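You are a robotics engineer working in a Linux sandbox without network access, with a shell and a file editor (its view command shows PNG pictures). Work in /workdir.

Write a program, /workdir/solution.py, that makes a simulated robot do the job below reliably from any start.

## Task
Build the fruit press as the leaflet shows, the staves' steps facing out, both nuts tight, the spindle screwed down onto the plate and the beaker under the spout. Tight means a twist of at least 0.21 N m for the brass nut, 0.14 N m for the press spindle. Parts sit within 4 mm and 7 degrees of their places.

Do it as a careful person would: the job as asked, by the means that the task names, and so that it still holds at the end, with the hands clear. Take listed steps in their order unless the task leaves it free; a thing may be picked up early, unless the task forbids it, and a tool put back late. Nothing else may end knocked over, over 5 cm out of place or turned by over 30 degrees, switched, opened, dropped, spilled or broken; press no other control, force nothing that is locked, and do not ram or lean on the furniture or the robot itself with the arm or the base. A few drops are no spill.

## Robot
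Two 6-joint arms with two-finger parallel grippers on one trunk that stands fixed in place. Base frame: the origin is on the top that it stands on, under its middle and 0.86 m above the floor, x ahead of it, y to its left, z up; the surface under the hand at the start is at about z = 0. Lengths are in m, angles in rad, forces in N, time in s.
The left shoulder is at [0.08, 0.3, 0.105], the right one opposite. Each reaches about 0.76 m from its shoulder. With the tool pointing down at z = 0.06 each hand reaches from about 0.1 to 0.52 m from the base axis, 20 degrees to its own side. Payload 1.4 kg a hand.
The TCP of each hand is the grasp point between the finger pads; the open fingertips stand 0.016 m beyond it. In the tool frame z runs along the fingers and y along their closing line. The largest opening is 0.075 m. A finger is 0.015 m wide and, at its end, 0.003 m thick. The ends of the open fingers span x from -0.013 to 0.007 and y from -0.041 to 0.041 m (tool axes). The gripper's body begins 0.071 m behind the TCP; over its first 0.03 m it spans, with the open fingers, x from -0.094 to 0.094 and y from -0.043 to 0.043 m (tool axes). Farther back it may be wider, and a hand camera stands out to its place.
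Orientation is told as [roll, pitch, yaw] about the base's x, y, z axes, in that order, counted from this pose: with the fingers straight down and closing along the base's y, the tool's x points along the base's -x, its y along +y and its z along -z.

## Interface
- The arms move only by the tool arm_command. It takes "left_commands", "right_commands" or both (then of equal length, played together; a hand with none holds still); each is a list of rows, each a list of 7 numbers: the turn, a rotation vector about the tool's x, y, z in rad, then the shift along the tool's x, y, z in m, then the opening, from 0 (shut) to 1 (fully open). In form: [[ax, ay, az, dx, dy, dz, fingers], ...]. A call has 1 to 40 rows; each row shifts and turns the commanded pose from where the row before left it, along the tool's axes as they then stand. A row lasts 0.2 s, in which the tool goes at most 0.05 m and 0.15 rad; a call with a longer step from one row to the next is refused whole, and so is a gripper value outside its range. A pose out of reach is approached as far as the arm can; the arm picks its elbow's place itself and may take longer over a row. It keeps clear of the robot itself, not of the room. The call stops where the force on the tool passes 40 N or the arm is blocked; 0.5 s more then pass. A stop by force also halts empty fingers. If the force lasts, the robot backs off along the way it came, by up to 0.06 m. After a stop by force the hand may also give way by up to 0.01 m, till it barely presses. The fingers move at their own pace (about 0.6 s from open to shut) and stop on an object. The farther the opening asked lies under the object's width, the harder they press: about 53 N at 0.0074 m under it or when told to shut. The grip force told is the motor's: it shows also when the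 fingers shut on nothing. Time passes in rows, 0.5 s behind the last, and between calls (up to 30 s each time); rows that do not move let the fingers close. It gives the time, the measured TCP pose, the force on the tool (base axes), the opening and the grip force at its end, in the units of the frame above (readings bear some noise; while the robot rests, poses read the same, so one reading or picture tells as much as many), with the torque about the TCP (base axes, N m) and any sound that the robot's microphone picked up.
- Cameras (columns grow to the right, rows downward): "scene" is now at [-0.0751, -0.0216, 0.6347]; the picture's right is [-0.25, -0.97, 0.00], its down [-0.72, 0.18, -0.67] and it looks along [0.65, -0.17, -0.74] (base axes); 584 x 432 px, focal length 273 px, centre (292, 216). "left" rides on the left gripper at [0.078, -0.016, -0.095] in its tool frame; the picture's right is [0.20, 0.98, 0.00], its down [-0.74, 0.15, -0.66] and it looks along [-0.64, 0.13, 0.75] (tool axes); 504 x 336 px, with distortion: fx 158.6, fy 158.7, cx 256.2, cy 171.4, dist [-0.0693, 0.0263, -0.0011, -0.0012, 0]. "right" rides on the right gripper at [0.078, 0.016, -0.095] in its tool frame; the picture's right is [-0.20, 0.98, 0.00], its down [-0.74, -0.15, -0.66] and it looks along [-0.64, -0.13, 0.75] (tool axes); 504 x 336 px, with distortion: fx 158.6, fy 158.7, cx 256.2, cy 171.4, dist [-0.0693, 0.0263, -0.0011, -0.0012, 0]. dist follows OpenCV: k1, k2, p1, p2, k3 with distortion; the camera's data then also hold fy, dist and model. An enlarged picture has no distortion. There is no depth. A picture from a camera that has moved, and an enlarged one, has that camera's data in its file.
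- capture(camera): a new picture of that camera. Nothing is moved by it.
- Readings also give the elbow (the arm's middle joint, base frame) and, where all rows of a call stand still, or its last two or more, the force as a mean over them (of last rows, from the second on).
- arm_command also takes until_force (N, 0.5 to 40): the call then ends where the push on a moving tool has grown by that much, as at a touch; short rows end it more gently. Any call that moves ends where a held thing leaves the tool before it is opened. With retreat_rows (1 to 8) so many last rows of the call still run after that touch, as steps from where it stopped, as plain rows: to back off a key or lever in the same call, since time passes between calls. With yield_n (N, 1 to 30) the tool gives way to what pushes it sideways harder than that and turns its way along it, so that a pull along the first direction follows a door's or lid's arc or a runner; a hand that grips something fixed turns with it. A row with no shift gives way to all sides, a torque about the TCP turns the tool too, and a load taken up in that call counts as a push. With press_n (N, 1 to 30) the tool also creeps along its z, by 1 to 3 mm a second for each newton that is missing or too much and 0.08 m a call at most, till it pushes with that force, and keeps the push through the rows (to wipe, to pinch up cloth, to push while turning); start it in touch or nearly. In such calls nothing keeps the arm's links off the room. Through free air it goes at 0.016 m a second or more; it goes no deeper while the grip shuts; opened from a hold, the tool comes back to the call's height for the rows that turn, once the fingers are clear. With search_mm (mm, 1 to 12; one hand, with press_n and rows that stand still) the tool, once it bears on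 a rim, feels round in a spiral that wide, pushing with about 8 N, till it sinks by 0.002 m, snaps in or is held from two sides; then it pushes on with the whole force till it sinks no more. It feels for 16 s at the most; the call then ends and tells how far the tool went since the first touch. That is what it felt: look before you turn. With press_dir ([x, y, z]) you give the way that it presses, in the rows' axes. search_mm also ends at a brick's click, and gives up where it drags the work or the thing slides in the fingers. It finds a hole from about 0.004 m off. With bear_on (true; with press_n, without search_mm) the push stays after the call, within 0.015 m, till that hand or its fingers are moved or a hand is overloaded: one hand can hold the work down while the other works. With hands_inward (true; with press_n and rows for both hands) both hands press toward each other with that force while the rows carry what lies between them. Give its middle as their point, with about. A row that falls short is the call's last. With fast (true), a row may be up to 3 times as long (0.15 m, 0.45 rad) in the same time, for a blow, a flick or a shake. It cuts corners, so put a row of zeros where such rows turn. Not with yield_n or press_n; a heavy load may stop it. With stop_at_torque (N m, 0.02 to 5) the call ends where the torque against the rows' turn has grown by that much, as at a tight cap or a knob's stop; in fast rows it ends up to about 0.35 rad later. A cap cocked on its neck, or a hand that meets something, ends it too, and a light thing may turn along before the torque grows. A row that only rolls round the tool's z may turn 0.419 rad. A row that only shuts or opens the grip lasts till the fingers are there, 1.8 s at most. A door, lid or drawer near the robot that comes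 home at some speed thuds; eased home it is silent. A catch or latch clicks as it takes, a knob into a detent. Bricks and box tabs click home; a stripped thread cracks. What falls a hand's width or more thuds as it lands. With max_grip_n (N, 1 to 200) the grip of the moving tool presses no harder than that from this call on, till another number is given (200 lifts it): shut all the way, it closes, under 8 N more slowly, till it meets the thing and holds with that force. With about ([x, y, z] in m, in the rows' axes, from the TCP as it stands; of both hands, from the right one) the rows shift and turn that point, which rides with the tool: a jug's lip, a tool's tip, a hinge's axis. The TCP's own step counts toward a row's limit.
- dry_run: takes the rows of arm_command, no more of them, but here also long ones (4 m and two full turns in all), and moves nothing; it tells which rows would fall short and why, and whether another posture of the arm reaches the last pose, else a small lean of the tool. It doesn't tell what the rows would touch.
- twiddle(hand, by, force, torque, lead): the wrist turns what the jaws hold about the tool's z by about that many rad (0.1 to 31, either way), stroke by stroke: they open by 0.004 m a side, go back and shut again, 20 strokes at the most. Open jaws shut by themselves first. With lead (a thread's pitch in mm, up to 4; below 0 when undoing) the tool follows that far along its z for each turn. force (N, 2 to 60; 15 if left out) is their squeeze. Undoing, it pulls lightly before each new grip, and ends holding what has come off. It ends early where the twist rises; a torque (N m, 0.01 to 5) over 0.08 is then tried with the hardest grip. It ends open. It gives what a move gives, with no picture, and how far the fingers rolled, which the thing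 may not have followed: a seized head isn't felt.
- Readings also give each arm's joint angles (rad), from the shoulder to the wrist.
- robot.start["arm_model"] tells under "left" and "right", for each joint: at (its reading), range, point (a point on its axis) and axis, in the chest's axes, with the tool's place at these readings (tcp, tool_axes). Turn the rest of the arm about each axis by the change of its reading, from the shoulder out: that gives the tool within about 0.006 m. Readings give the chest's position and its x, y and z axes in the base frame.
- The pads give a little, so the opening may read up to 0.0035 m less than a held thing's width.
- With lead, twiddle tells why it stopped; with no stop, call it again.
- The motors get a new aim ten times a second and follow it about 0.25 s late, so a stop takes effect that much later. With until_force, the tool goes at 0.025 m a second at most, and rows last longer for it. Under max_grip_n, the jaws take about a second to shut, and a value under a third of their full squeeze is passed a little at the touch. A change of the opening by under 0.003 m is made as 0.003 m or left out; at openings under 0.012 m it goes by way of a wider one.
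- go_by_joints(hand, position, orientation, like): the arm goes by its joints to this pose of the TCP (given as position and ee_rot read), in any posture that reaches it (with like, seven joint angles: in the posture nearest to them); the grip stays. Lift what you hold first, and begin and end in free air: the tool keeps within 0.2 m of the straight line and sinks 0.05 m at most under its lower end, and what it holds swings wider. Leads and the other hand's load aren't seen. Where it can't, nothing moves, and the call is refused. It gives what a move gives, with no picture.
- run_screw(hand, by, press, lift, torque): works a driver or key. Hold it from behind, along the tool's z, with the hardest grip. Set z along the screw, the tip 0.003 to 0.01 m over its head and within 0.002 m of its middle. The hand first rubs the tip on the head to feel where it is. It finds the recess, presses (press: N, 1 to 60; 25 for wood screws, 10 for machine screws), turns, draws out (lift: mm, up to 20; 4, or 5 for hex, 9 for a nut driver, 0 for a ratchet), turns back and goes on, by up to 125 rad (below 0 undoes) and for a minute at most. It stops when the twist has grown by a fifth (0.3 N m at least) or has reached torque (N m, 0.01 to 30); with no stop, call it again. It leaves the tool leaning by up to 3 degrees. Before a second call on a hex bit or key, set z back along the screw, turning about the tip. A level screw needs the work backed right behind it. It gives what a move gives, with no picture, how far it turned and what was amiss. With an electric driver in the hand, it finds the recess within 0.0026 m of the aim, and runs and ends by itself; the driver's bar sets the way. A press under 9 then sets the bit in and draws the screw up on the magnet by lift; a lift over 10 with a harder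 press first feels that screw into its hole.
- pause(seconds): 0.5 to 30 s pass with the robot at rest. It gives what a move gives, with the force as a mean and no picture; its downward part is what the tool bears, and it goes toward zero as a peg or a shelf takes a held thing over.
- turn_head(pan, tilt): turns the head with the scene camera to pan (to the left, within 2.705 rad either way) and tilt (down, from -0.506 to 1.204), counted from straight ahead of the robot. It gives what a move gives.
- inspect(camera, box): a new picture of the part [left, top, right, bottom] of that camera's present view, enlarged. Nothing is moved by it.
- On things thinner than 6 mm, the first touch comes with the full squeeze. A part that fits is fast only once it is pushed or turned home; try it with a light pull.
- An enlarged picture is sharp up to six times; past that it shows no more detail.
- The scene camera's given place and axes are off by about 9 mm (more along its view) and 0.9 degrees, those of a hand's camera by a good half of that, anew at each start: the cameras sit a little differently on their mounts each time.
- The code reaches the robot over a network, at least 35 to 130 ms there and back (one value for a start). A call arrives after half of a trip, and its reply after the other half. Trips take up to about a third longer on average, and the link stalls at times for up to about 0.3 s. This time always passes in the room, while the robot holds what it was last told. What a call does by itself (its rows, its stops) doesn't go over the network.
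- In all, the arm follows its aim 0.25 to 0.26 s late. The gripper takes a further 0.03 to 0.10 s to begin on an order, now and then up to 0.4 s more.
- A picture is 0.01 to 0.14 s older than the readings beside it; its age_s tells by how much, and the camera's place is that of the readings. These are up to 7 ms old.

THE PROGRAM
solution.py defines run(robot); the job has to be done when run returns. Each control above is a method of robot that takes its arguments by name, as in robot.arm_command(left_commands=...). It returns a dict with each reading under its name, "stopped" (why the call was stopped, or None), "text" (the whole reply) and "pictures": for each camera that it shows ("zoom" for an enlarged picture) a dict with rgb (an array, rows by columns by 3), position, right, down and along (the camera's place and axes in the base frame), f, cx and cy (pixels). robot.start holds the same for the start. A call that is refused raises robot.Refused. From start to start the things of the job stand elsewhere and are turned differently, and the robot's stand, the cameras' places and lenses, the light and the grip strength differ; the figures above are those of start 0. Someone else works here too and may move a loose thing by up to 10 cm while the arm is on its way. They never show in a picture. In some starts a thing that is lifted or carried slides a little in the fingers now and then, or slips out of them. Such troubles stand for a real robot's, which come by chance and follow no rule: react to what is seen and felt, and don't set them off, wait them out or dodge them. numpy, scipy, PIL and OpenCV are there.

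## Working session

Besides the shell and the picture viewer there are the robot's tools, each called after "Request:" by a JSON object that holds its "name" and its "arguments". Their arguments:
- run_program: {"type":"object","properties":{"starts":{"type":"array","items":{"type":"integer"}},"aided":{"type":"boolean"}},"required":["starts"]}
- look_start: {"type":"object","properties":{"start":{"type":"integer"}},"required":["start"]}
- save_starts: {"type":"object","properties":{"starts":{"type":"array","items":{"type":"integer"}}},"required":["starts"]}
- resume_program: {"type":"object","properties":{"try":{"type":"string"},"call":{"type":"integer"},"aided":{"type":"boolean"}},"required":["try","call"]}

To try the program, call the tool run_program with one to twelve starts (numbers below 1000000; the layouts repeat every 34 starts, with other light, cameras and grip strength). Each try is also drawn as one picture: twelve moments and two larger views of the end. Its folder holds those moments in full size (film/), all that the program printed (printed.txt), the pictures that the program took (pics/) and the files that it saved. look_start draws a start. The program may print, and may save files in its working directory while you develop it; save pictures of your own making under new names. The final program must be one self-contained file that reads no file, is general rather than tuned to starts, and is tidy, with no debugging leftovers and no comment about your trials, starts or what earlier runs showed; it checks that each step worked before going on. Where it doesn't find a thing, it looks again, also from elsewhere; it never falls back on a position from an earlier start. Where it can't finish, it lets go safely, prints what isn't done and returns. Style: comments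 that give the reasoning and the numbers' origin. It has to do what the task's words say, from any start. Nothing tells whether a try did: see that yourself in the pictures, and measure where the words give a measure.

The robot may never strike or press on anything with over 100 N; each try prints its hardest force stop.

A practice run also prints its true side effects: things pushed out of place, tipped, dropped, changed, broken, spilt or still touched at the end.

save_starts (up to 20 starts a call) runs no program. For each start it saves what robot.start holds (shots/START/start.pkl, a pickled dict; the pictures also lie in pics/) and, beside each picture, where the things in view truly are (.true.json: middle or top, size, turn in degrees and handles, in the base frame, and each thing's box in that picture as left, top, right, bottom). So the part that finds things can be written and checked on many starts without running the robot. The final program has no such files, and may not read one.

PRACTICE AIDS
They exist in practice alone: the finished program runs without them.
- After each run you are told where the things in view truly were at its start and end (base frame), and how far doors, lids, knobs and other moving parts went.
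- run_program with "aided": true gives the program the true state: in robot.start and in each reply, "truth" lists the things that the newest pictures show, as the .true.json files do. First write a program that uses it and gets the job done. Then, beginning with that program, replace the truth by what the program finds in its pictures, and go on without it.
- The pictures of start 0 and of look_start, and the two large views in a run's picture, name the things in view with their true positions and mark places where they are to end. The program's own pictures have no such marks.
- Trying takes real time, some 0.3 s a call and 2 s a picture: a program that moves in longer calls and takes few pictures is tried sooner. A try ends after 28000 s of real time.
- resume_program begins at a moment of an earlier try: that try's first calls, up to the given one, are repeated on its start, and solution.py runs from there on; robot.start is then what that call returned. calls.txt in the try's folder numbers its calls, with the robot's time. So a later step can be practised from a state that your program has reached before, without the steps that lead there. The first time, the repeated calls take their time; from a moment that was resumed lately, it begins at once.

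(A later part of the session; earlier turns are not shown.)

```bash
cd /workdir; cat src/b_shape.py src/c_models.py
```

```text
# ---------------------------------------------------------------- shapes

class Hull:
    """A convex solid."""

    bore = 0.0

    def __init__(self, corners):
        self.corners = np.asarray(corners, float)
        self.planes = np.unique(ConvexHull(self.corners).equations.round(7), axis=0)
        self.low, self.high = self.corners.min(0), self.corners.max(0)

    def distance(self, points):
        return (points @ self.planes[:, :3].T + self.planes[:, 3]).max(-1)

    def hides(self, points, eye):
        """Whether the solid, less a thin skin, lies between each point and the eye."""
        a = points @ self.planes[:, :3].T + self.planes[:, 3] + 0.05 * MM
        b = self.planes[:, :3] @ eye + self.planes[:, 3] + 0.05 * MM
        t = a / np.where(a == b, 1e-12, a - b)
        return np.where(a >= b, t, 0).max(1).clip(0) < np.where(a < b, t, 1).min(1).clip(None, 1)


class Tube:
    """An upright cylinder, hollow where it has a bore."""

    def __init__(self, radius, bore, bottom, top, at):
        self.radius, self.bore, self.at = radius, bore, np.asarray(at)
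        self.low, self.high = np.r_[self.at - radius, bottom], np.r_[self.at + radius, top]
        self.corners = np.array([(*(self.at + polar(radius, a)), z) for a in range(0, 360, 15) for z in (bottom, top)])

    def distance(self, points):
        r = norm(points[:, :2] - self.at, axis=1)
        side = np.maximum(r - self.radius, self.bore - r) if self.bore else r - self.radius
        end = np.maximum(self.low[2] - points[:, 2], points[:, 2] - self.high[2])
        return np.where((side > 0) & (end > 0), np.hypot(side, end), np.maximum(side, end))

    def hides(self, points, eye):
        skin = 0.05 * MM
        ray, p = eye - points + 1e-12, points[:, :2] - self.at
        ends = np.array([self.low[2] + skin - points[:, 2], self.high[2] - skin - points[:, 2]]) / ray[:, 2]
        t0, t1 = ends.min(0).clip(0), ends.max(0).clip(None, 1)
        nearest = np.clip(-(p * ray[:, :2]).sum(1) / (ray[:, :2] ** 2).sum(1), t0, t1)
        r0, r1, least = (norm(p + t[:, None] * ray[:, :2], axis=1) for t in (t0, t1, nearest))
        return (t0 < t1) & (least < self.radius - skin) & (np.maximum(r0, r1) > self.bore + skin)


class Balls:
    """A solid made of balls, each given by x, y, z and radius."""

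    def __init__(self, balls):
        self.centres, self.radii = balls[:, :3], balls[:, 3]
        self.low, self.high = (self.centres - balls[:, 3:]).min(0), (self.centres + balls[:, 3:]).max(0)

    def distance(self, points):
        return (cdist(points, self.centres) - self.radii).min(1)

    def hides(self, points, eye):
        return self.crossed(points, eye).any(1)

    def crossed(self, points, eye):
        rays, centres = points - eye, self.centres - eye
        ahead = unit(rays) @ centres.T
        nearest = np.clip(ahead, 0, norm(rays, axis=1, keepdims=True))
        return (centres ** 2).sum(1) - 2 * ahead * nearest + nearest ** 2 < self.radii ** 2


class Shape:
    """Solids, for hiding and for clearance, and points along the edges that a camera sees.

    It is built in mm and kept in m. An edge point has a place, the piece of edge that it stands
    for, and a radius: that of a round side, whose outline depends on where it is seen from.
    """

    def __init__(self, spacing=2.5):
        self.spacing = spacing
        self.solids = []
        self.edges = np.zeros((0, 7))
        self.around = self.balls = None

    def line(self, a, b, radius=0.0):
        a, b = np.array(a, float), np.array(b, float)
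        n = int(norm(b - a) / self.spacing + 0.637) or 1
        points = a + (np.arange(n)[:, None] + 0.5) / n * (b - a)
        for r in (radius, -radius) if radius else (0.0,):
            self.edges = np.r_[self.edges, np.c_[points, np.tile(np.r_[(b - a) / n, r], (n, 1))] * MM]

    def path(self, corners, z):
        for a, b in zip(corners, corners[1:]):
            self.line((*a, z), (*b, z))

    def loop(self, corners, z):
        self.path([*corners, corners[0]], z)

    def circle(self, radius, z, at=(0, 0)):
        n = max(16, int(2 * np.pi * radius / self.spacing))
        a = np.arange(n) * 2 * np.pi / n
        x, y, step = radius * np.cos(a), radius * np.sin(a), 2 * np.pi / n
        ring = np.c_[x + at[0], y + at[1], np.full(n, z), -y * step, x * step, np.zeros((n, 2))]
        self.edges = np.r_[self.edges, ring * MM]

    def hull(self, corners):
        self.solids.append(Hull(np.array(corners) * MM))

    def prism(self, corners, bottom, top, seen=True):
        self.hull([(*c, z) for c in corners for z in (bottom, top)])
        if seen:
            self.loop(corners, top)
            self.loop(corners, bottom)
            for c in corners:
                self.line((*c, bottom), (*c, top))

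    def box(self, x0, x1, y0, y1, bottom, top, seen=True):
        self.prism([(x0, y0), (x1, y0), (x1, y1), (x0, y1)], bottom, top, seen)

    def slab(self, x0, x1, y0, y1, bottom, top, r, seen=True):
        """A box whose edges are rounded by r."""
        corners = [(x0 + r, y0 + r), (x1 - r, y0 + r), (x1 - r, y1 - r), (x0 + r, y1 - r)]
        core = np.array([(*c, z) for c in corners for z in (bottom + r, top - r)])
        self.hull(np.concatenate([core + d for d in np.r_[np.eye(3), -np.eye(3)] * r]))
        for a, b in zip(corners, corners[1:] + corners[:1]) if seen else ():
            for z in (bottom + r, top - r):
                self.line((*a, z), (*b, z), r)

    def tube(self, radius, bottom, top, bore=0.0, at=(0, 0), seen=True):
        self.solids.append(Tube(radius * MM, bore * MM, bottom * MM, top * MM, np.array(at) * MM))
        if seen:
            self.line((*at, bottom), (*at, top), radius)
            for z in (bottom, top):
                self.circle(radius, z, at)
                if bore:
                    self.circle(bore, z, at)

    def corners(self):
        """Corners of the box around it."""
        if self.around is None:
            low, high = np.min([s.low for s in self.solids], 0), np.max([s.high for s in self.solids], 0)
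            self.around = np.array(list(itertools.product(*zip(low, high))))
        return self.around

    def middle(self):
        return self.corners().mean(0)

    def radius(self):
        return norm(self.corners()[0] - self.middle())

    def outline(self, eye):
        """The edge points as they lie for an eye at that place."""
        points, along, radius = self.edges[:, :3], unit(self.edges[:, 3:6]), self.edges[:, 6:]
        ray = eye - points
        ray -= along * (ray * along).sum(1, keepdims=True)
        sine = np.clip(abs(radius) / norm(ray, axis=1, keepdims=True), 0, 1)
        return points + abs(radius) * sine * unit(ray) + radius * np.sqrt(1 - sine ** 2) * np.cross(along, unit(ray))

    def hides(self, points, eye):
        hidden = np.zeros(len(points), bool)
        if self.balls is None:
            self.balls = Balls(np.array([(*(s.low + s.high) / 2, norm(s.high - s.low) / 2) for s in self.solids]))
        for i in np.flatnonzero(self.balls.crossed(points, eye).any(0)):
            hidden |= self.solids[i].hides(points, eye)
        return hidden

    def distance(self, points, radii, reach):
        """Gap between each ball and the solids, as far as it is under reach."""
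        out = np.full(len(points), reach)
        low, high = points - radii[:, None] - reach, points + radii[:, None] + reach
        for s in self.solids:
            near = np.flatnonzero(low[:, 2] < s.high[2])
            near = near[((high[near] > s.low) & (low[near] < s.high)).all(1)]
            if len(near):
                out[near] = np.minimum(out[near], s.distance(points[near]) - radii[near])
        return out


def polar(radius, degrees):
    return radius * np.cos(degrees * DEG), radius * np.sin(degrees * DEG)


# ---------------------------------------------------------------- what the things look like

# All sizes are in mm and were measured by fitting these outlines to close pictures of the parts.
# A part's origin is the middle of its foot; the stand's is under the middle of its ring.
MAT_TOP, BOARD_TOP, RING_TOP, SLOT_FLOOR = 12.0, 16.0, 91.3, 77.3
SLOT_RADIUS, POST_Y, POST_TOP, STUD_TOP, BEAKER_X = 51.0, 93.1, 191.4, 219.0, -105.0
STAVE_HEIGHT, STEP_HEIGHT, MASH_HEIGHT, PLATE_HEIGHT = 80.0, 62.3, 62.7, 34.0
BEAM_HEIGHT, BUSH_HEIGHT, NUT_HEIGHT, HOLDER = 17.8, 24.0, 14.0, (-60.0, -83.5, 47.0)


def bowed(x, half_width=12.0, bow=1.2):
    """The four facets of a stave's outer face."""
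    return [(x + bow * t * t, half_width * t) for t in (-1, -0.5, 0, 0.5, 1)]


def slot_pose(k):
    """Slot 0 is the one over the spout."""
    return rot_z(k * 36 * DEG) @ shift(-SLOT_RADIUS * MM, 0, SLOT_FLOOR * MM)


def stand_shape():
    s = Shape()
    s.tube(63.1, 71.2, RING_TOP, seen=False)
    s.tube(76.9, 71.2, 86.2, bore=72.1, seen=False)
    for radius, z in ((63.1, RING_TOP), (76.9, 86.2), (72.1, 86.2), (76.9, 71.2)):
        s.circle(radius, z)
    for k in range(10):
        mouth = [(x - SLOT_RADIUS, y, 0) for x, y in [(7.4, 12.1), (7.4, -12.1)] + bowed(-7.4, 12.1)]
        s.loop(list(apply(rot_z(k * 36 * DEG), mouth)[:, :2]), RING_TOP)
    s.tube(39, BOARD_TOP, 71.2, seen=False)
    s.tube(53, BOARD_TOP, BOARD_TOP + 5, seen=False)
    s.box(-95.3, -74, -8.9, 8.9, 68, 70, seen=False)
    s.box(-77.6, -70.3, -36.1, 36.1, BOARD_TOP, 24.1, seen=False)
    for k in (1, -1):
        at = (0, k * POST_Y)
        s.tube(6.9, 24, POST_TOP, at=at, seen=False)
        s.line((*at, 26), (*at, POST_TOP), 6.9)
        s.circle(6.9, POST_TOP, at)
        s.tube(3.8, POST_TOP, STUD_TOP, at=at, seen=False)
        s.line((*at, POST_TOP), (*at, STUD_TOP - 2), 3.85)
        s.tube(11, BOARD_TOP, 24, at=at, seen=False)
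        s.box(-95.3, -76, k * 6.0, k * 8.9, 68, 79.7, seen=False)
        s.path([(-77, k * 6.0), (-95.3, k * 6.0), (-95.3, k * 8.9), (-77, k * 8.9)], 79.7)
        guide = [(-77.6, k * 27.8), (-115, k * 27.8), (-135, k * 31.9), (-135, k * 36.1), (-70.3, k * 36.1)]
        s.prism(guide, BOARD_TOP, 24.1, seen=False)
        s.path([(-77.6, 0)] + guide + [(-70.3, 0)], 24.1)
    s.spacing = 8
    s.slab(-170, 85, -112, 112, 0, BOARD_TOP, 3)
    return s


def mat_shape(side):
    s = Shape(5)
    s.slab(-223.3, 66.4, -134.5, 134.5, 0, MAT_TOP, 2)
    if side == "left":
        for x in (-47.6, -24.5, 19.4, 42.5):
            s.box(x, x + 5.4, -118, 118, MAT_TOP, 24, seen=False)
            s.loop([(x, -118), (x + 5.4, -118), (x + 5.4, 118), (x, 118)], 24)
        for y in (7, 66):
            s.box(-202, -91, y, y + 7, MAT_TOP, 20, seen=False)
    else:
        x, y, top = HOLDER
        s.spacing = 2.5
        s.box(x - 16.8, x + 16.8, y - 16.8, y + 16.8, MAT_TOP, top)
        s.circle(6.6, top, (x, y))
        for y in (-54, 46):
            s.box(12, 54, y, y + 8, MAT_TOP, 22, seen=False)
    return s


def stave_shape():
    """Its flat inner face looks along +x, its step along -x."""
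    s = Shape()
    inner, outer, step, top = [(7.4, 11.9), (7.4, -11.9)], bowed(-7.4, 11.9), bowed(-1.3, 11.9), bowed(1.8, 11.9)
    s.prism(inner + outer, 0, STEP_HEIGHT, seen=False)
    s.hull([(*c, z) for c in inner + step for z in (10, 75.4)] + [(*c, STAVE_HEIGHT) for c in inner + top])
    s.loop(inner + top, STAVE_HEIGHT)
    s.path([step[0]] + outer + [step[-1]], STEP_HEIGHT)
    for k in (0, -1):
        s.line((*inner[k], 8), (*inner[k], STAVE_HEIGHT))
        s.line((*outer[k], 8), (*outer[k], STEP_HEIGHT))
        s.line((*step[k], STEP_HEIGHT), (*step[k], 75.4))
        s.line((*step[k], 75.4), (*top[k], STAVE_HEIGHT))
    return s


def hoop_shape():
    s = Shape()
    s.tube(57.6, 0, 14, bore=53.2)
    for k in (1, -1):
        s.box(-3.8, 3.8, k * 57, k * 74.8, 0, 14)
    return s


def sieve_shape():
    s = Shape()
    s.tube(41.6, 0, 82, bore=38.2)
    s.tube(38.7, 0, MASH_HEIGHT, seen=False)
    s.circle(38.2, MASH_HEIGHT)
    return s


def plate_shape():
    s = Shape()
    s.tube(34.6, 0, 3, seen=False)
    s.tube(37.6, 3, 10)
    s.tube(11, 10, PLATE_HEIGHT)
    return s


def beam_shape():
    s = Shape()
    s.box(-14.2, 14.2, -108, 108, 0, BEAM_HEIGHT)
    s.tube(12.1, BEAM_HEIGHT, BUSH_HEIGHT, bore=7.4)
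    for k in (1, -1):
        for z in (0, BEAM_HEIGHT):
            s.circle(4.3, z, (0, k * POST_Y))
    return s


def nut_shape():
    s = Shape(1.5)
    s.tube(14.1, 0, NUT_HEIGHT, bore=4)
    return s


def spindle_shape():
    """Its origin is its tip."""
    s = Shape()
    s.tube(5.7, 0, 69, seen=False)
    s.line((0, 0, 4), (0, 0, 69), 5.8)
    s.circle(4, 0)
    s.tube(10, 69, 74)
    lobes = [polar(20.5 if k % 3 == 2 else 25, 60 * (k // 3) + (-8, 8, 30)[k % 3]) for k in range(18)]
    s.tube(20.4, 74, 89, seen=False)
    s.prism([c for k, c in enumerate(lobes) if k % 3 < 2], 75, 85)
    return s


def beaker_shape():
    s = Shape()
    s.tube(27, 0, 44, bore=23.8)
    s.tube(26, 0, 3, seen=False)
    return s


def surroundings_shape():
    """Room that is left to the leaflet and the other things on the bench, in the left mat's axes."""
    s = Shape()
    s.hull([(x, y, z) for x, z in ((76, 0), (232, 262), (250, 0)) for y in (-630, -192)])
    s.box(95, 700, -1200, 700, 0, 40, seen=False)
    s.box(170, 700, -200, 700, 0, 700, seen=False)
    s.box(240, 700, -1200, -200, 0, 700, seen=False)
    s.box(-230, 700, 155, 700, 0, 125, seen=False)
    s.box(-600, 700, 270, 700, 0, 60, seen=False)
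    s.box(-230, 700, -1200, -712, 0, 110, seen=False)
    return s


def trunk_shape():
    """The head's pole and the arms' feet, in the base frame."""
    s = Shape()
    s.tube(45, 0, 130, seen=False)
    s.hull([(x + dx, y, z) for x, z in ((0, 0), (-80, 640)) for dx in (-25, 25) for y in (-25, 25)])
    s.box(-130, -30, -90, 90, 580, 690, seen=False)
    for k in (1, -1):
        s.box(22, 98, k * 198, k * 402, 0, 32, seen=False)
        s.tube(50, 0, 130, at=(60, k * 300), seen=False)
    return s


# A finger's sections in the tool's axes: z, x of its flared and of its straight edge,
# and y of its inner and outer face beyond half the opening.
FINGER = np.array([(16, -6, 5, 0, 2.5), (0, -19, 5.5, 0, 4.5), (-20, -38, 6, 0.8, 8.5), (-35, -55, 6.5, 1.5, 14),
                   (-45, -75, 6.5, 2, 19), (-52, -95, 7, 2.5, 22), (-71, -95, 8, 3, 24)])


def finger_shape(side):
    s = Shape()
    for a, b in zip(FINGER, FINGER[1:]):
        s.hull([(x, side * y, z) for z, x0, x1, y0, y1 in (a, b) for x in (x0, x1) for y in (y0, y1)])
    return s


def palm_shape():
    s = Shape()
    s.box(-95, 9, -58, 58, -88, -62, seen=False)
    return s


def finger_balls():
    """Balls (x, y, z, radius) that cover the finger on the +y side; roomier away from its tip."""
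    balls = []
    for z in (16, 13, 10, 7, 4, 0, -4, -8, -13, -18, -24, -30, -37, -45, -53, -62, -70):
        x0, x1, y0, y1 = (np.interp(-z, -FINGER[:, 0], column) for column in FINGER.T[1:])
        xs = np.linspace(x0, x1, int((x1 - x0) / np.interp(-z, (-16, 70), (3, 12))) + 2)
        room = np.interp(-z, (-10, 60), (0, 4))
        balls += [(x, y1, z, room) for x in xs] + [(x, y0, z, room) for x in (*xs[:-1:2], x1)]
    return np.array(balls) * MM


FINGER_BALLS = finger_balls()
BODY_BALLS = MM * np.array([(x, y, -79, 13) for x in range(-87, 4, 15) for y in (-33, -16, 0, 16, 33)]
                           + [(-81, 0, -100, 20)] + [(-44, 0, z, 36) for z in (-110, -135, -160, -185)]
                           + [(x, 0, -120, 12) for x in range(0, 70, 14)])
# Link, place and radius of the balls that cover the rest of the arm.
ARM_BALLS = ([(1, (0, 0, z), 0.06) for z in (0.13, 0.2, 0.264)]
             + [(2, (-0.06, 0, z), 0.045) for z in (0.03, 0.08, 0.13, 0.18)]
             + [(3, (0, 0, 0), 0.055), (3, (-0.04, 0, 0.035), 0.045), (3, (-0.035, 0, WRIST), 0.042),
                (3, (-0.075, 0, WRIST), 0.043)])


def hand_balls(hand, width):
    finger = FINGER_BALLS + [0, width / 2, 0, 0]
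    camera = MM * np.array([[86, -17 * SIDE[hand], -104, 23], [70, -10 * SIDE[hand], -117, 16]])
    return np.r_[finger, finger * [1, -1, 1, 1], BODY_BALLS, camera]


def arm_balls(frames):
    return np.stack([np.concatenate([frames[link][..., :3, :] @ (*place, 1),
                                     np.full(frames[0].shape[:-2] + (1,), radius)], -1)
                     for link, place, radius in ARM_BALLS], -2)


def moved_balls(T, balls):
    """The balls for each of the poses T."""
    centres = balls[:, :3] @ np.swapaxes(T[..., :3, :3], -1, -2) + T[..., None, :3, 3]
    return np.concatenate([centres, np.broadcast_to(balls[:, 3:], centres.shape[:-1] + (1,))], -1)


def clearance(balls, obstacles, reach=0.02):
    """For each set of balls, the least gap to the bench and to obstacles, a list of (shape, pose)."""
    flat = balls.reshape(-1, 4)
    gaps = np.minimum(flat[:, 2] - flat[:, 3], reach)
    low, high = (flat[:, :3] - flat[:, 3:] - reach).T.copy(), (flat[:, :3] + flat[:, 3:] + reach).T.copy()
    for shape, T in obstacles:
        corners = apply(T, shape.corners())
        a, b = corners.min(0), corners.max(0)
        near = np.flatnonzero((low[2] < b[2]) & (low[0] < b[0]) & (high[0] > a[0]) & (low[1] < b[1]) & (high[1] > a[1]))
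        if len(near):
            gaps[near] = np.minimum(gaps[near], shape.distance(apply(inv(T), flat[near, :3]), flat[near, 3], reach))
    return gaps.reshape(balls.shape[:-1]).min(-1)
```

```bash
cd /workdir; cat src/d_view.py src/e_world.py
```

```text
# ---------------------------------------------------------------- pictures

def camera_pose(picture):
    u, _, v = np.linalg.svd(np.array([picture["right"], picture["down"], picture["along"]]).T)
    return pose(u @ v, picture["position"])


class View:
    """A picture without distortion, and the edges in it."""

    def __init__(self, picture, camera):
        self.camera = camera
        self.rgb = np.asarray(picture["rgb"], np.float32)
        self.smooth = cv2.GaussianBlur(self.rgb, (0, 0), 0.6)
        self.f = float(picture["f"])
        self.centre = np.array([picture["cx"], picture["cy"]]) - 0.5
        self.size = np.array(self.rgb.shape[1::-1])
        self.maps = {}

    def pixels(self, points):
        """Pixels of points given in the camera's axes."""
        return points[..., :2] / np.maximum(points[..., 2:], 0.01) * self.f + self.centre

    def holds(self, points, border=4):
        uv = self.pixels(points)
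        return (points[..., 2] > 0.02) & ((uv > border) & (uv < self.size - 1 - border)).all(-1)

    def colours(self, uv):
        uv = uv.astype(np.float32)
        return cv2.remap(self.smooth, uv[..., 0], uv[..., 1], cv2.INTER_LINEAR, borderMode=cv2.BORDER_REPLICATE)

    def crossings(self, uv, normal, reach):
        """Offsets and strengths (0 to 1) of the edges that cross each point's normal."""
        steps = np.arange(-reach - 1, reach + 1.01, 0.5)
        line = uv[:, None] + steps[:, None] * normal[:, None]
        along = normal[:, None, ::-1] * [1, -1]
        left, middle, right = (self.colours(line + k * along) for k in (-1.5, 0, 1.5))
        profile = (left + middle + right) / 3
        slope = norm(profile[:, 2:] - profile[:, :-2], axis=2)
        a, b, c = slope[:, :-2], slope[:, 1:-1], slope[:, 2:]
        # An edge counts only where it runs roughly the model's way.
        peak = (b > a) & (b >= c) & (norm(right - left, axis=2)[:, 2:-2] / 3 < 0.5 * b + 1.5)
        offset = steps[2:-2] + 0.25 * (a - c) / np.minimum(a - 2 * b + c, -1e-6) * peak
        contrast = b / (profile[:, 2:-2].mean(2) + 40)
        strength = np.clip((contrast - 0.02) / 0.08, 0, 1) * peak
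        # The cameras' sharpening leaves a faint echo beside each strong edge.
        return offset, strength * (b > 0.45 * cv2.dilate(b, np.ones((1, 13), np.uint8)))

    def agreement(self, level):
        """For twelve directions: how clearly such an edge lies near, in the picture halved level times."""
        if level not in self.maps:
            small = self.rgb
            for _ in range(level):
                small = cv2.pyrDown(small)
            soft = cv2.GaussianBlur(small, (0, 0), 0.5 if level else 0.8)
            gx, gy = (cv2.Scharr(soft, cv2.CV_32F, *d) / 32 for d in ((1, 0), (0, 1)))
            xx, xy, yy = (gx * gx).sum(2), (gx * gy).sum(2), (gy * gy).sum(2)
            slope, block = np.sqrt(xx + yy), np.ones((3, 3), np.uint8)
            ridge = (slope / (cv2.dilate(slope, block) + 1e-6)) ** 2
            strength = np.clip((slope / (soft.mean(2) + 40) - 0.015) / 0.08, 0, 1) * ridge
            angle = np.arctan2(2 * xy, xx - yy)
            maps = [strength * np.exp(5 * (np.cos(angle - np.float32(k * np.pi / 6)) - 1)) for k in range(12)]
            maps = np.array([cv2.GaussianBlur(cv2.dilate(m, block), (0, 0), 0.9) for m in maps])
            # Clutter has edges of all directions, and should not count for any.
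            self.maps[level] = maps - maps.mean(0)
        return self.maps[level]

    def match(self, uv, along, slack):
        """Agreement with edge points at these pixels, which may be off by slack pixels; 0 outside."""
        level = int(np.clip(np.rint(np.log2(slack / 2)), 0, 4))
        maps = self.agreement(level)
        k = np.rint(np.arctan2(along[..., 1], along[..., 0]) * (12 / np.pi) + 6).astype(int) % 12
        u, v = np.moveaxis(np.rint(uv / 2 ** level).astype(int), -1, 0)
        cu, cv = u.clip(0, maps.shape[2] - 1), v.clip(0, maps.shape[1] - 1)
        return maps[k, cv, cu] * ((u == cu) & (v == cv))


class Outline:
    """The edge points of one shape that a view should show, in the camera's axes."""

    def __init__(self, view, shape, T, blockers, apart=2.2, whole=False):
        """T and the poses of blockers, a list of (shape, pose), are in the camera's axes too."""
        local = shape.outline(inv(T)[:3, 3])
        points = apply(T, local)
        keep = np.flatnonzero(view.holds(points) | whole)
        for other, place in blockers:
            if len(keep):
                back = inv(place)
                keep = keep[~other.hides(apply(back, points[keep]), back[:3, 3])]
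        uv = view.pixels(points[keep])
        piece = (view.pixels(points[keep] + 0.01 * shape.edges[keep, 3:6] @ T[:3, :3].T) - uv) * 100
        length, normal = norm(piece, axis=1), unit(piece)[:, ::-1] * [1, -1]
        clear = length > 0.2
        if apart and len(keep) > 1:
            # Two edges that run side by side within a few pixels blur into one: leave them out.
            i, j = cKDTree(uv).query_pairs(apart + 0.5 * np.percentile(length, 90), output_type="ndarray").T
            across = abs(((uv[i] - uv[j]) * unit(normal[i] + normal[j] * np.sign(
                (normal[i] * normal[j]).sum(1))[:, None])).sum(1))
            beside = np.sqrt(np.maximum(((uv[i] - uv[j]) ** 2).sum(1) - across ** 2, 0)) < 0.3 * (length[i] + length[j])
            crowded = beside & (across > 0.3) & (across < apart) & (abs((normal[i] * normal[j]).sum(1)) > 0.9)
            clear[i[crowded]] = clear[j[crowded]] = False
        self.index = keep[clear]
        self.local, self.points = local[self.index], points[self.index]
        self.uv, self.normal = uv[clear], normal[clear]
        self.weight = np.minimum(length[clear] / 4, 1)
        self.along = unit(shape.edges[self.index, 3:6])
        self.view, self.pose = view, T
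        self.zoom = view.f / np.median(self.points[:, 2]) if len(self.index) else 0.0

    def scores(self, poses, slack, most=100):
        """Mean agreement with the picture for each of many poses, allowing for slack in m."""
        share = np.cumsum(self.weight)
        some = np.searchsorted(share, (np.arange(most) + 0.5) / most * share[-1])
        turns = np.swapaxes(poses[:, :3, :3], 1, 2).astype(np.float32)
        points = self.local[some].astype(np.float32) @ turns + poses[:, None, :3, 3].astype(np.float32)
        along = self.along[some].astype(np.float32) @ turns
        along = along[..., :2] * points[..., 2:] - points[..., :2] * along[..., 2:]
        return self.view.match(self.view.pixels(points), along, slack * self.zoom).mean(1)

    def gradient(self, points):
        """Pixels along the normals for each metre that the points move."""
        z = points[:, 2:]
        return np.c_[self.normal, -(self.normal * points[:, :2] / z).sum(1)] * self.view.f / z

    def jacobian(self, T):
        """The same for a nudge of the shape's pose T."""
        points = apply(T, self.local)
        g = self.gradient(points)
        return np.c_[np.cross(points - T[:3, 3], g), g]

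    def blur(self):
        """Pixels by which a well placed outline may miss an edge: from the picture or from the model."""
        return np.hypot(0.7, 0.4 * MM * self.zoom)

    def measure(self, reach):
        self.offset, self.strength = self.view.crossings(self.uv, self.normal, reach)

    def misses(self, T, scale):
        """Pixels from each point to the likeliest edge, and how far to trust that (0 to 1)."""
        moved = ((self.view.pixels(apply(T, self.local)) - self.uv) * self.normal).sum(1)
        miss = self.offset - moved[:, None]
        trust = self.strength / (1 + (miss / scale) ** 2) ** 2
        rows, best = np.arange(len(miss)), trust.argmax(1)
        return miss[rows, best], trust[rows, best]


# ---------------------------------------------------------------- what is known, and how surely

def spread(turn_degrees, shift_mm):
    """Standard deviations of a nudge; each of the two is one number or three."""
    return np.r_[np.broadcast_to(turn_degrees, 3) * DEG, np.broadcast_to(shift_mm, 3) * MM]


def carried(J, lever):
    """The Jacobian of a nudge, moved to a point that rides along at that lever."""
    return np.r_[J[:3], J[3:] + np.cross(J[:3].T, lever).T]


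def both(R):
    return np.kron(np.eye(2), R)


class Belief:
    """A Kalman filter over the errors of the arms and cameras and over the poses of the things."""

    def __init__(self):
        self.frames = []
        self.P = np.zeros((0, 0))
        self.rng = np.random.default_rng(0)

    def add(self, frame, sigma):
        frame.where = slice(len(self.P), len(self.P) + len(sigma))
        self.frames.append(frame)
        self.P = np.pad(self.P, (0, len(sigma)))
        self.P[frame.where, frame.where] = np.diag(np.square(sigma))

    def move(self, step):
        for frame in self.frames:
            frame.move(step[frame.where])

    def saved(self):
        return self.P.copy(), [(frame.value, frame.parent) for frame in self.frames]

    def restore(self, saved):
        self.P = saved[0].copy()
        for frame, state in zip(self.frames, saved[1]):
            frame.value, frame.parent = state

    def tell(self, A, miss, sigma):
        """Take in that A times the state is off by miss, give or take sigma."""
        gain = self.P @ A.T @ inv(A @ self.P @ A.T + np.diag(np.square(sigma)))
        self.move(gain @ miss)
        self.P -= gain @ A @ self.P

    def sights(self, views, things, apart=2.2):
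        """Outline, Jacobian and thing for each thing that a view shows enough of."""
        solids = [solid for frame in self.frames for solid in frame.solids()]
        middles = np.array([apply(T, shape.middle()) for shape, T in solids])
        radii = np.array([shape.radius() for shape, _ in solids])
        sights = []
        for view in views:
            back = inv(view.camera.pose)
            for thing in things:
                middle, radius = apply(back @ thing.pose, thing.shape.middle()), thing.shape.radius()
                if middle[2] > 2 * radius and not view.holds(middle, -2 * radius * view.f / middle[2]):
                    continue
                between = Balls(np.c_[apply(back, middles), radii + radius]).crossed(middle[None], np.zeros(3))[0]
                blockers = [(solids[i][0], back @ solids[i][1]) for i in np.flatnonzero(between)]
                outline = Outline(view, thing.shape, back @ thing.pose, blockers, apart)
                if outline.weight.sum() > 3:
                    sights.append((outline, thing.jacobian_from(view.camera), thing))
        return sights

    def doubt(self, outline, A):
        """How far, in m, the outline may be off across its edges."""
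        J = outline.jacobian(outline.pose)
        return np.sqrt(((J @ (A @ self.P @ A.T)) * J).sum(1).mean()) / outline.zoom

    def hunt(self, sights):
        """Try thousands of likely states, ever closer round the best; gives the step to that one."""
        A = max(sights, key=lambda s: s[0].weight.sum() * self.doubt(s[0], s[1]))[1]
        root = np.linalg.cholesky(A @ self.P @ A.T + 1e-14 * np.eye(6))
        steps = self.P @ A.T @ inv(root).T
        weights = np.sqrt([outline.weight.sum() for outline, _, _ in sights])
        weights /= weights.sum()
        slack = 0.8 * weights @ [self.doubt(outline, A) for outline, A, _ in sights]
        tries = self.rng.normal(size=(1500, 6)) * self.rng.uniform(0.3, 1.6, (1500, 1))
        for width in (0.4, 0.28, 0.18, 0.1, 0.06, 0.0):
            score = -0.003 * (tries ** 2).sum(1)
            for (outline, A, _), weight in zip(sights, weights):
                poses = nudged(outline.pose, tries @ (A @ steps).T)
                score += weight * outline.scores(poses, max(slack, 0.5 * MM), int(160 * weight) + 5)
            best = tries[np.argsort(-score)[:30]]
            tries = np.r_[best, np.repeat(best, 20, 0) + width * self.rng.normal(size=(600, 6))]
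            slack *= 0.62
        return steps @ best[:5].mean(0) if best[:5].std(0).max() < 0.5 else steps @ best[0]

    def fit(self, views, things, faith=1.0):
        """Lay the things' outlines onto the views' edges. Gives, for each thing that shows, the
        share of its outline that has an edge under it and the length of that outline.
        With a faith under 1 the result is only a first guess, and most of the doubt stays."""
        sights = self.sights(views, things)
        if not sights:
            return {}
        doubt = np.average([self.doubt(o, A) for o, A, _ in sights], weights=[o.weight.sum() for o, _, _ in sights])
        total = np.zeros(len(self.P))
        if doubt > 0.8 * MM:
            total = self.hunt(self.sights(views, things, 0))
            self.move(total)
        for _ in range(4):
            sights = self.sights(views, things) if total.any() else sights
            step, after, support = self.refine(sights, total, faith)
            self.move(step)
            total += step
            if all(abs(o.jacobian(o.pose) @ (A @ step)).mean() < o.blur() for o, A, _ in sights):
                break
        self.P = (after + after.T) / 2
        return {thing: (found / length, length) for thing, (found, length) in support.items()}

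    def refine(self, sights, so_far, faith):
        """Robust least squares, ever stricter about which edges count."""
        used = np.flatnonzero(sum(abs(A).sum(0) for _, A, _ in sights))
        cross, step = self.P[:, used], np.zeros(len(self.P))
        for outline, _, _ in sights:
            outline.measure(int(8 * outline.blur() + 1))
        for scale in (3.5, 3.0, 2.4, 1.8, 1.4, 1.1, 1.0):
            H, pull, support = np.zeros((len(used),) * 2), np.zeros(len(used)), {}
            for outline, A, thing in sights:
                T = nudged(outline.pose, A @ step)
                miss, trust = outline.misses(T, scale * outline.blur())
                w = trust * outline.weight
                support[thing] = support.get(thing, 0) + np.array([w.sum(), outline.weight.sum()])
                # Neighbouring points share their errors, so a whole outline counts as a few dozen.
                w = w / (1 + w.sum() / 30) / (0.5 * scale * outline.blur() * thing.roughness) ** 2
                J = outline.jacobian(T)
                H += A[:, used].T @ (J.T @ (J * w[:, None])) @ A[:, used]
                pull += A[:, used].T @ (J.T @ (w * miss))
            pull += H @ (so_far + step)[used]
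            step = cross @ np.linalg.solve(np.eye(len(H)) + H @ cross[used], pull) - so_far
        return step, self.P - cross @ np.linalg.solve(np.eye(len(H)) / faith + H @ cross[used], H @ cross.T), support


class Frame:
    """An uncertain pose in the axes of a parent, which is another frame or, if None, the base."""

    def __init__(self, belief, parent, local, sigma):
        self.belief, self.parent, self.value = belief, parent, local
        belief.add(self, sigma)

    @property
    def pose(self):
        return self.parent.pose @ self.value if self.parent else self.value

    def move(self, step):
        self.value = nudged(self.value, step)

    def solids(self):
        return []

    def jacobian(self):
        if not self.parent:
            J, axes = np.zeros((6, len(self.belief.P))), np.eye(3)
        else:
            axes = self.parent.pose[:3, :3]
            J = carried(self.parent.jacobian(), axes @ self.value[:3, 3])
        J[:, self.where] = both(axes)
        return J

    def jacobian_from(self, other):
        """How this frame is nudged, as seen from the other, when the state changes."""
        if not other:
            return self.jacobian()
        T = other.pose
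        return both(T[:3, :3].T) @ (self.jacobian() - carried(other.jacobian(), self.pose[:3, 3] - T[:3, 3]))

    def loosen(self, sigma, axes=np.eye(3)):
        """It may have moved by so much about and along axes that are given in the base frame."""
        R = both(self.parent.pose[:3, :3].T @ axes if self.parent else axes)
        self.belief.P[self.where, self.where] += R @ np.diag(np.square(sigma)) @ R.T

    def put(self, parent, local, sigma, axes=np.eye(3)):
        self.parent, self.value = parent, local
        self.belief.P[self.where] = self.belief.P[:, self.where] = 0
        self.loosen(sigma, axes)

    def hand_to(self, parent):
        """From now on it rides with that parent."""
        F = np.eye(len(self.belief.P))
        F[self.where] = self.jacobian_from(parent)
        self.belief.P = F @ self.belief.P @ F.T
        self.parent, self.value = parent, inv(parent.pose) @ self.pose if parent else self.pose


class Thing(Frame):
    def __init__(self, belief, name, shape, roughness=1.0):
        super().__init__(belief, None, np.eye(4), np.zeros(6))
        self.name, self.shape, self.roughness = name, shape, roughness
        self.found = False

    def put(self, parent, local, sigma, axes=np.eye(3)):
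        super().put(parent, local, sigma, axes)
        self.found = True

    def solids(self):
        return [(self.shape, self.pose)] if self.found else []

    def corners(self):
        return apply(self.pose, self.shape.corners())


# A joint truly stands at its reading plus an offset, a sag for each N m of weight on it, and
# some play that changes as it moves.
OFFSET = np.full(6, 1.8) * DEG
SAG, SAG_SPREAD = np.array([0, 0.05, 0.05, 0.3, 0.8, 0]) * DEG, np.array([0, 0.05, 0.08, 0.25, 0.5, 0]) * DEG
PLAY = np.array([0.08, 0.08, 0.1, 0.12, 0.15, 0.2]) * DEG


class Arm(Frame):
    """The frame of a tool as it truly lies. Postures are true joint angles unless called readings."""

    def __init__(self, belief, hand, start):
        super().__init__(belief, None, np.r_[np.zeros(6), SAG, np.zeros(6)], np.r_[OFFSET, SAG_SPREAD, PLAY])
        self.hand, self.readings = hand, read_joints(start, hand)
        self.mount = inv(forward(hand, self.readings)) @ camera_pose(start["pictures"][hand])
        self.camera = Frame(belief, self, self.mount, spread(0.7, 4))
        self.fingers = {side: Thing(belief, "finger", finger_shape(side)) for side in (1, -1)}
        self.palm = palm_shape()
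        self.read(start)

    def read(self, reply):
        self.moved_to(read_joints(reply, self.hand))
        self.width = reply[self.hand + "_width"]
        for side, finger in self.fingers.items():
            finger.put(self, shift(y=side * self.width / 2), spread(0.01, (0.05, 0.3, 0.05)), self.pose[:3, :3])

    def moved_to(self, readings):
        kept = np.exp(-norm(readings - self.readings) / 0.25)
        play, P = slice(self.where.stop - 6, self.where.stop), self.belief.P
        P[play] *= kept
        P[:, play] *= kept
        P[play, play] += np.diag(PLAY ** 2) * (1 - kept ** 2)
        self.value = np.r_[self.value[:12], self.value[12:] * kept]
        self.readings, self.torques = readings, gravity_torques(self.hand, readings)

    def error(self, torques):
        return self.value[:6] + self.value[6:12] * torques + self.value[12:]

    def readings_at(self, postures):
        return postures - self.error(gravity_torques(self.hand, postures - self.error(self.torques)))

    @property
    def posture(self):
        return self.readings + self.error(self.torques)

    @property
    def frames(self):
        return remembered_links(self.hand, tuple(self.posture))

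    @property
    def pose(self):
        return self.frames[6]

    def move(self, step):
        self.value = self.value + step

    def jacobian(self):
        J, by_joint = np.zeros((6, len(self.belief.P))), arm_jacobian(self.hand, self.frames)
        J[:, self.where] = np.c_[by_joint, by_joint * self.torques, by_joint]
        return J

    def solids(self):
        motor = moved_balls(self.pose, BODY_BALLS[BODY_BALLS[:, 3] > 0.03])
        return [(self.palm, self.pose), (ball_shape(np.r_[arm_balls(self.frames), motor]), np.eye(4))]


@functools.lru_cache(16)
def remembered_links(hand, q):
    return links(hand, q)


def ball_shape(balls):
    shape = Shape()
    shape.solids.append(Balls(balls))
    return shape
```

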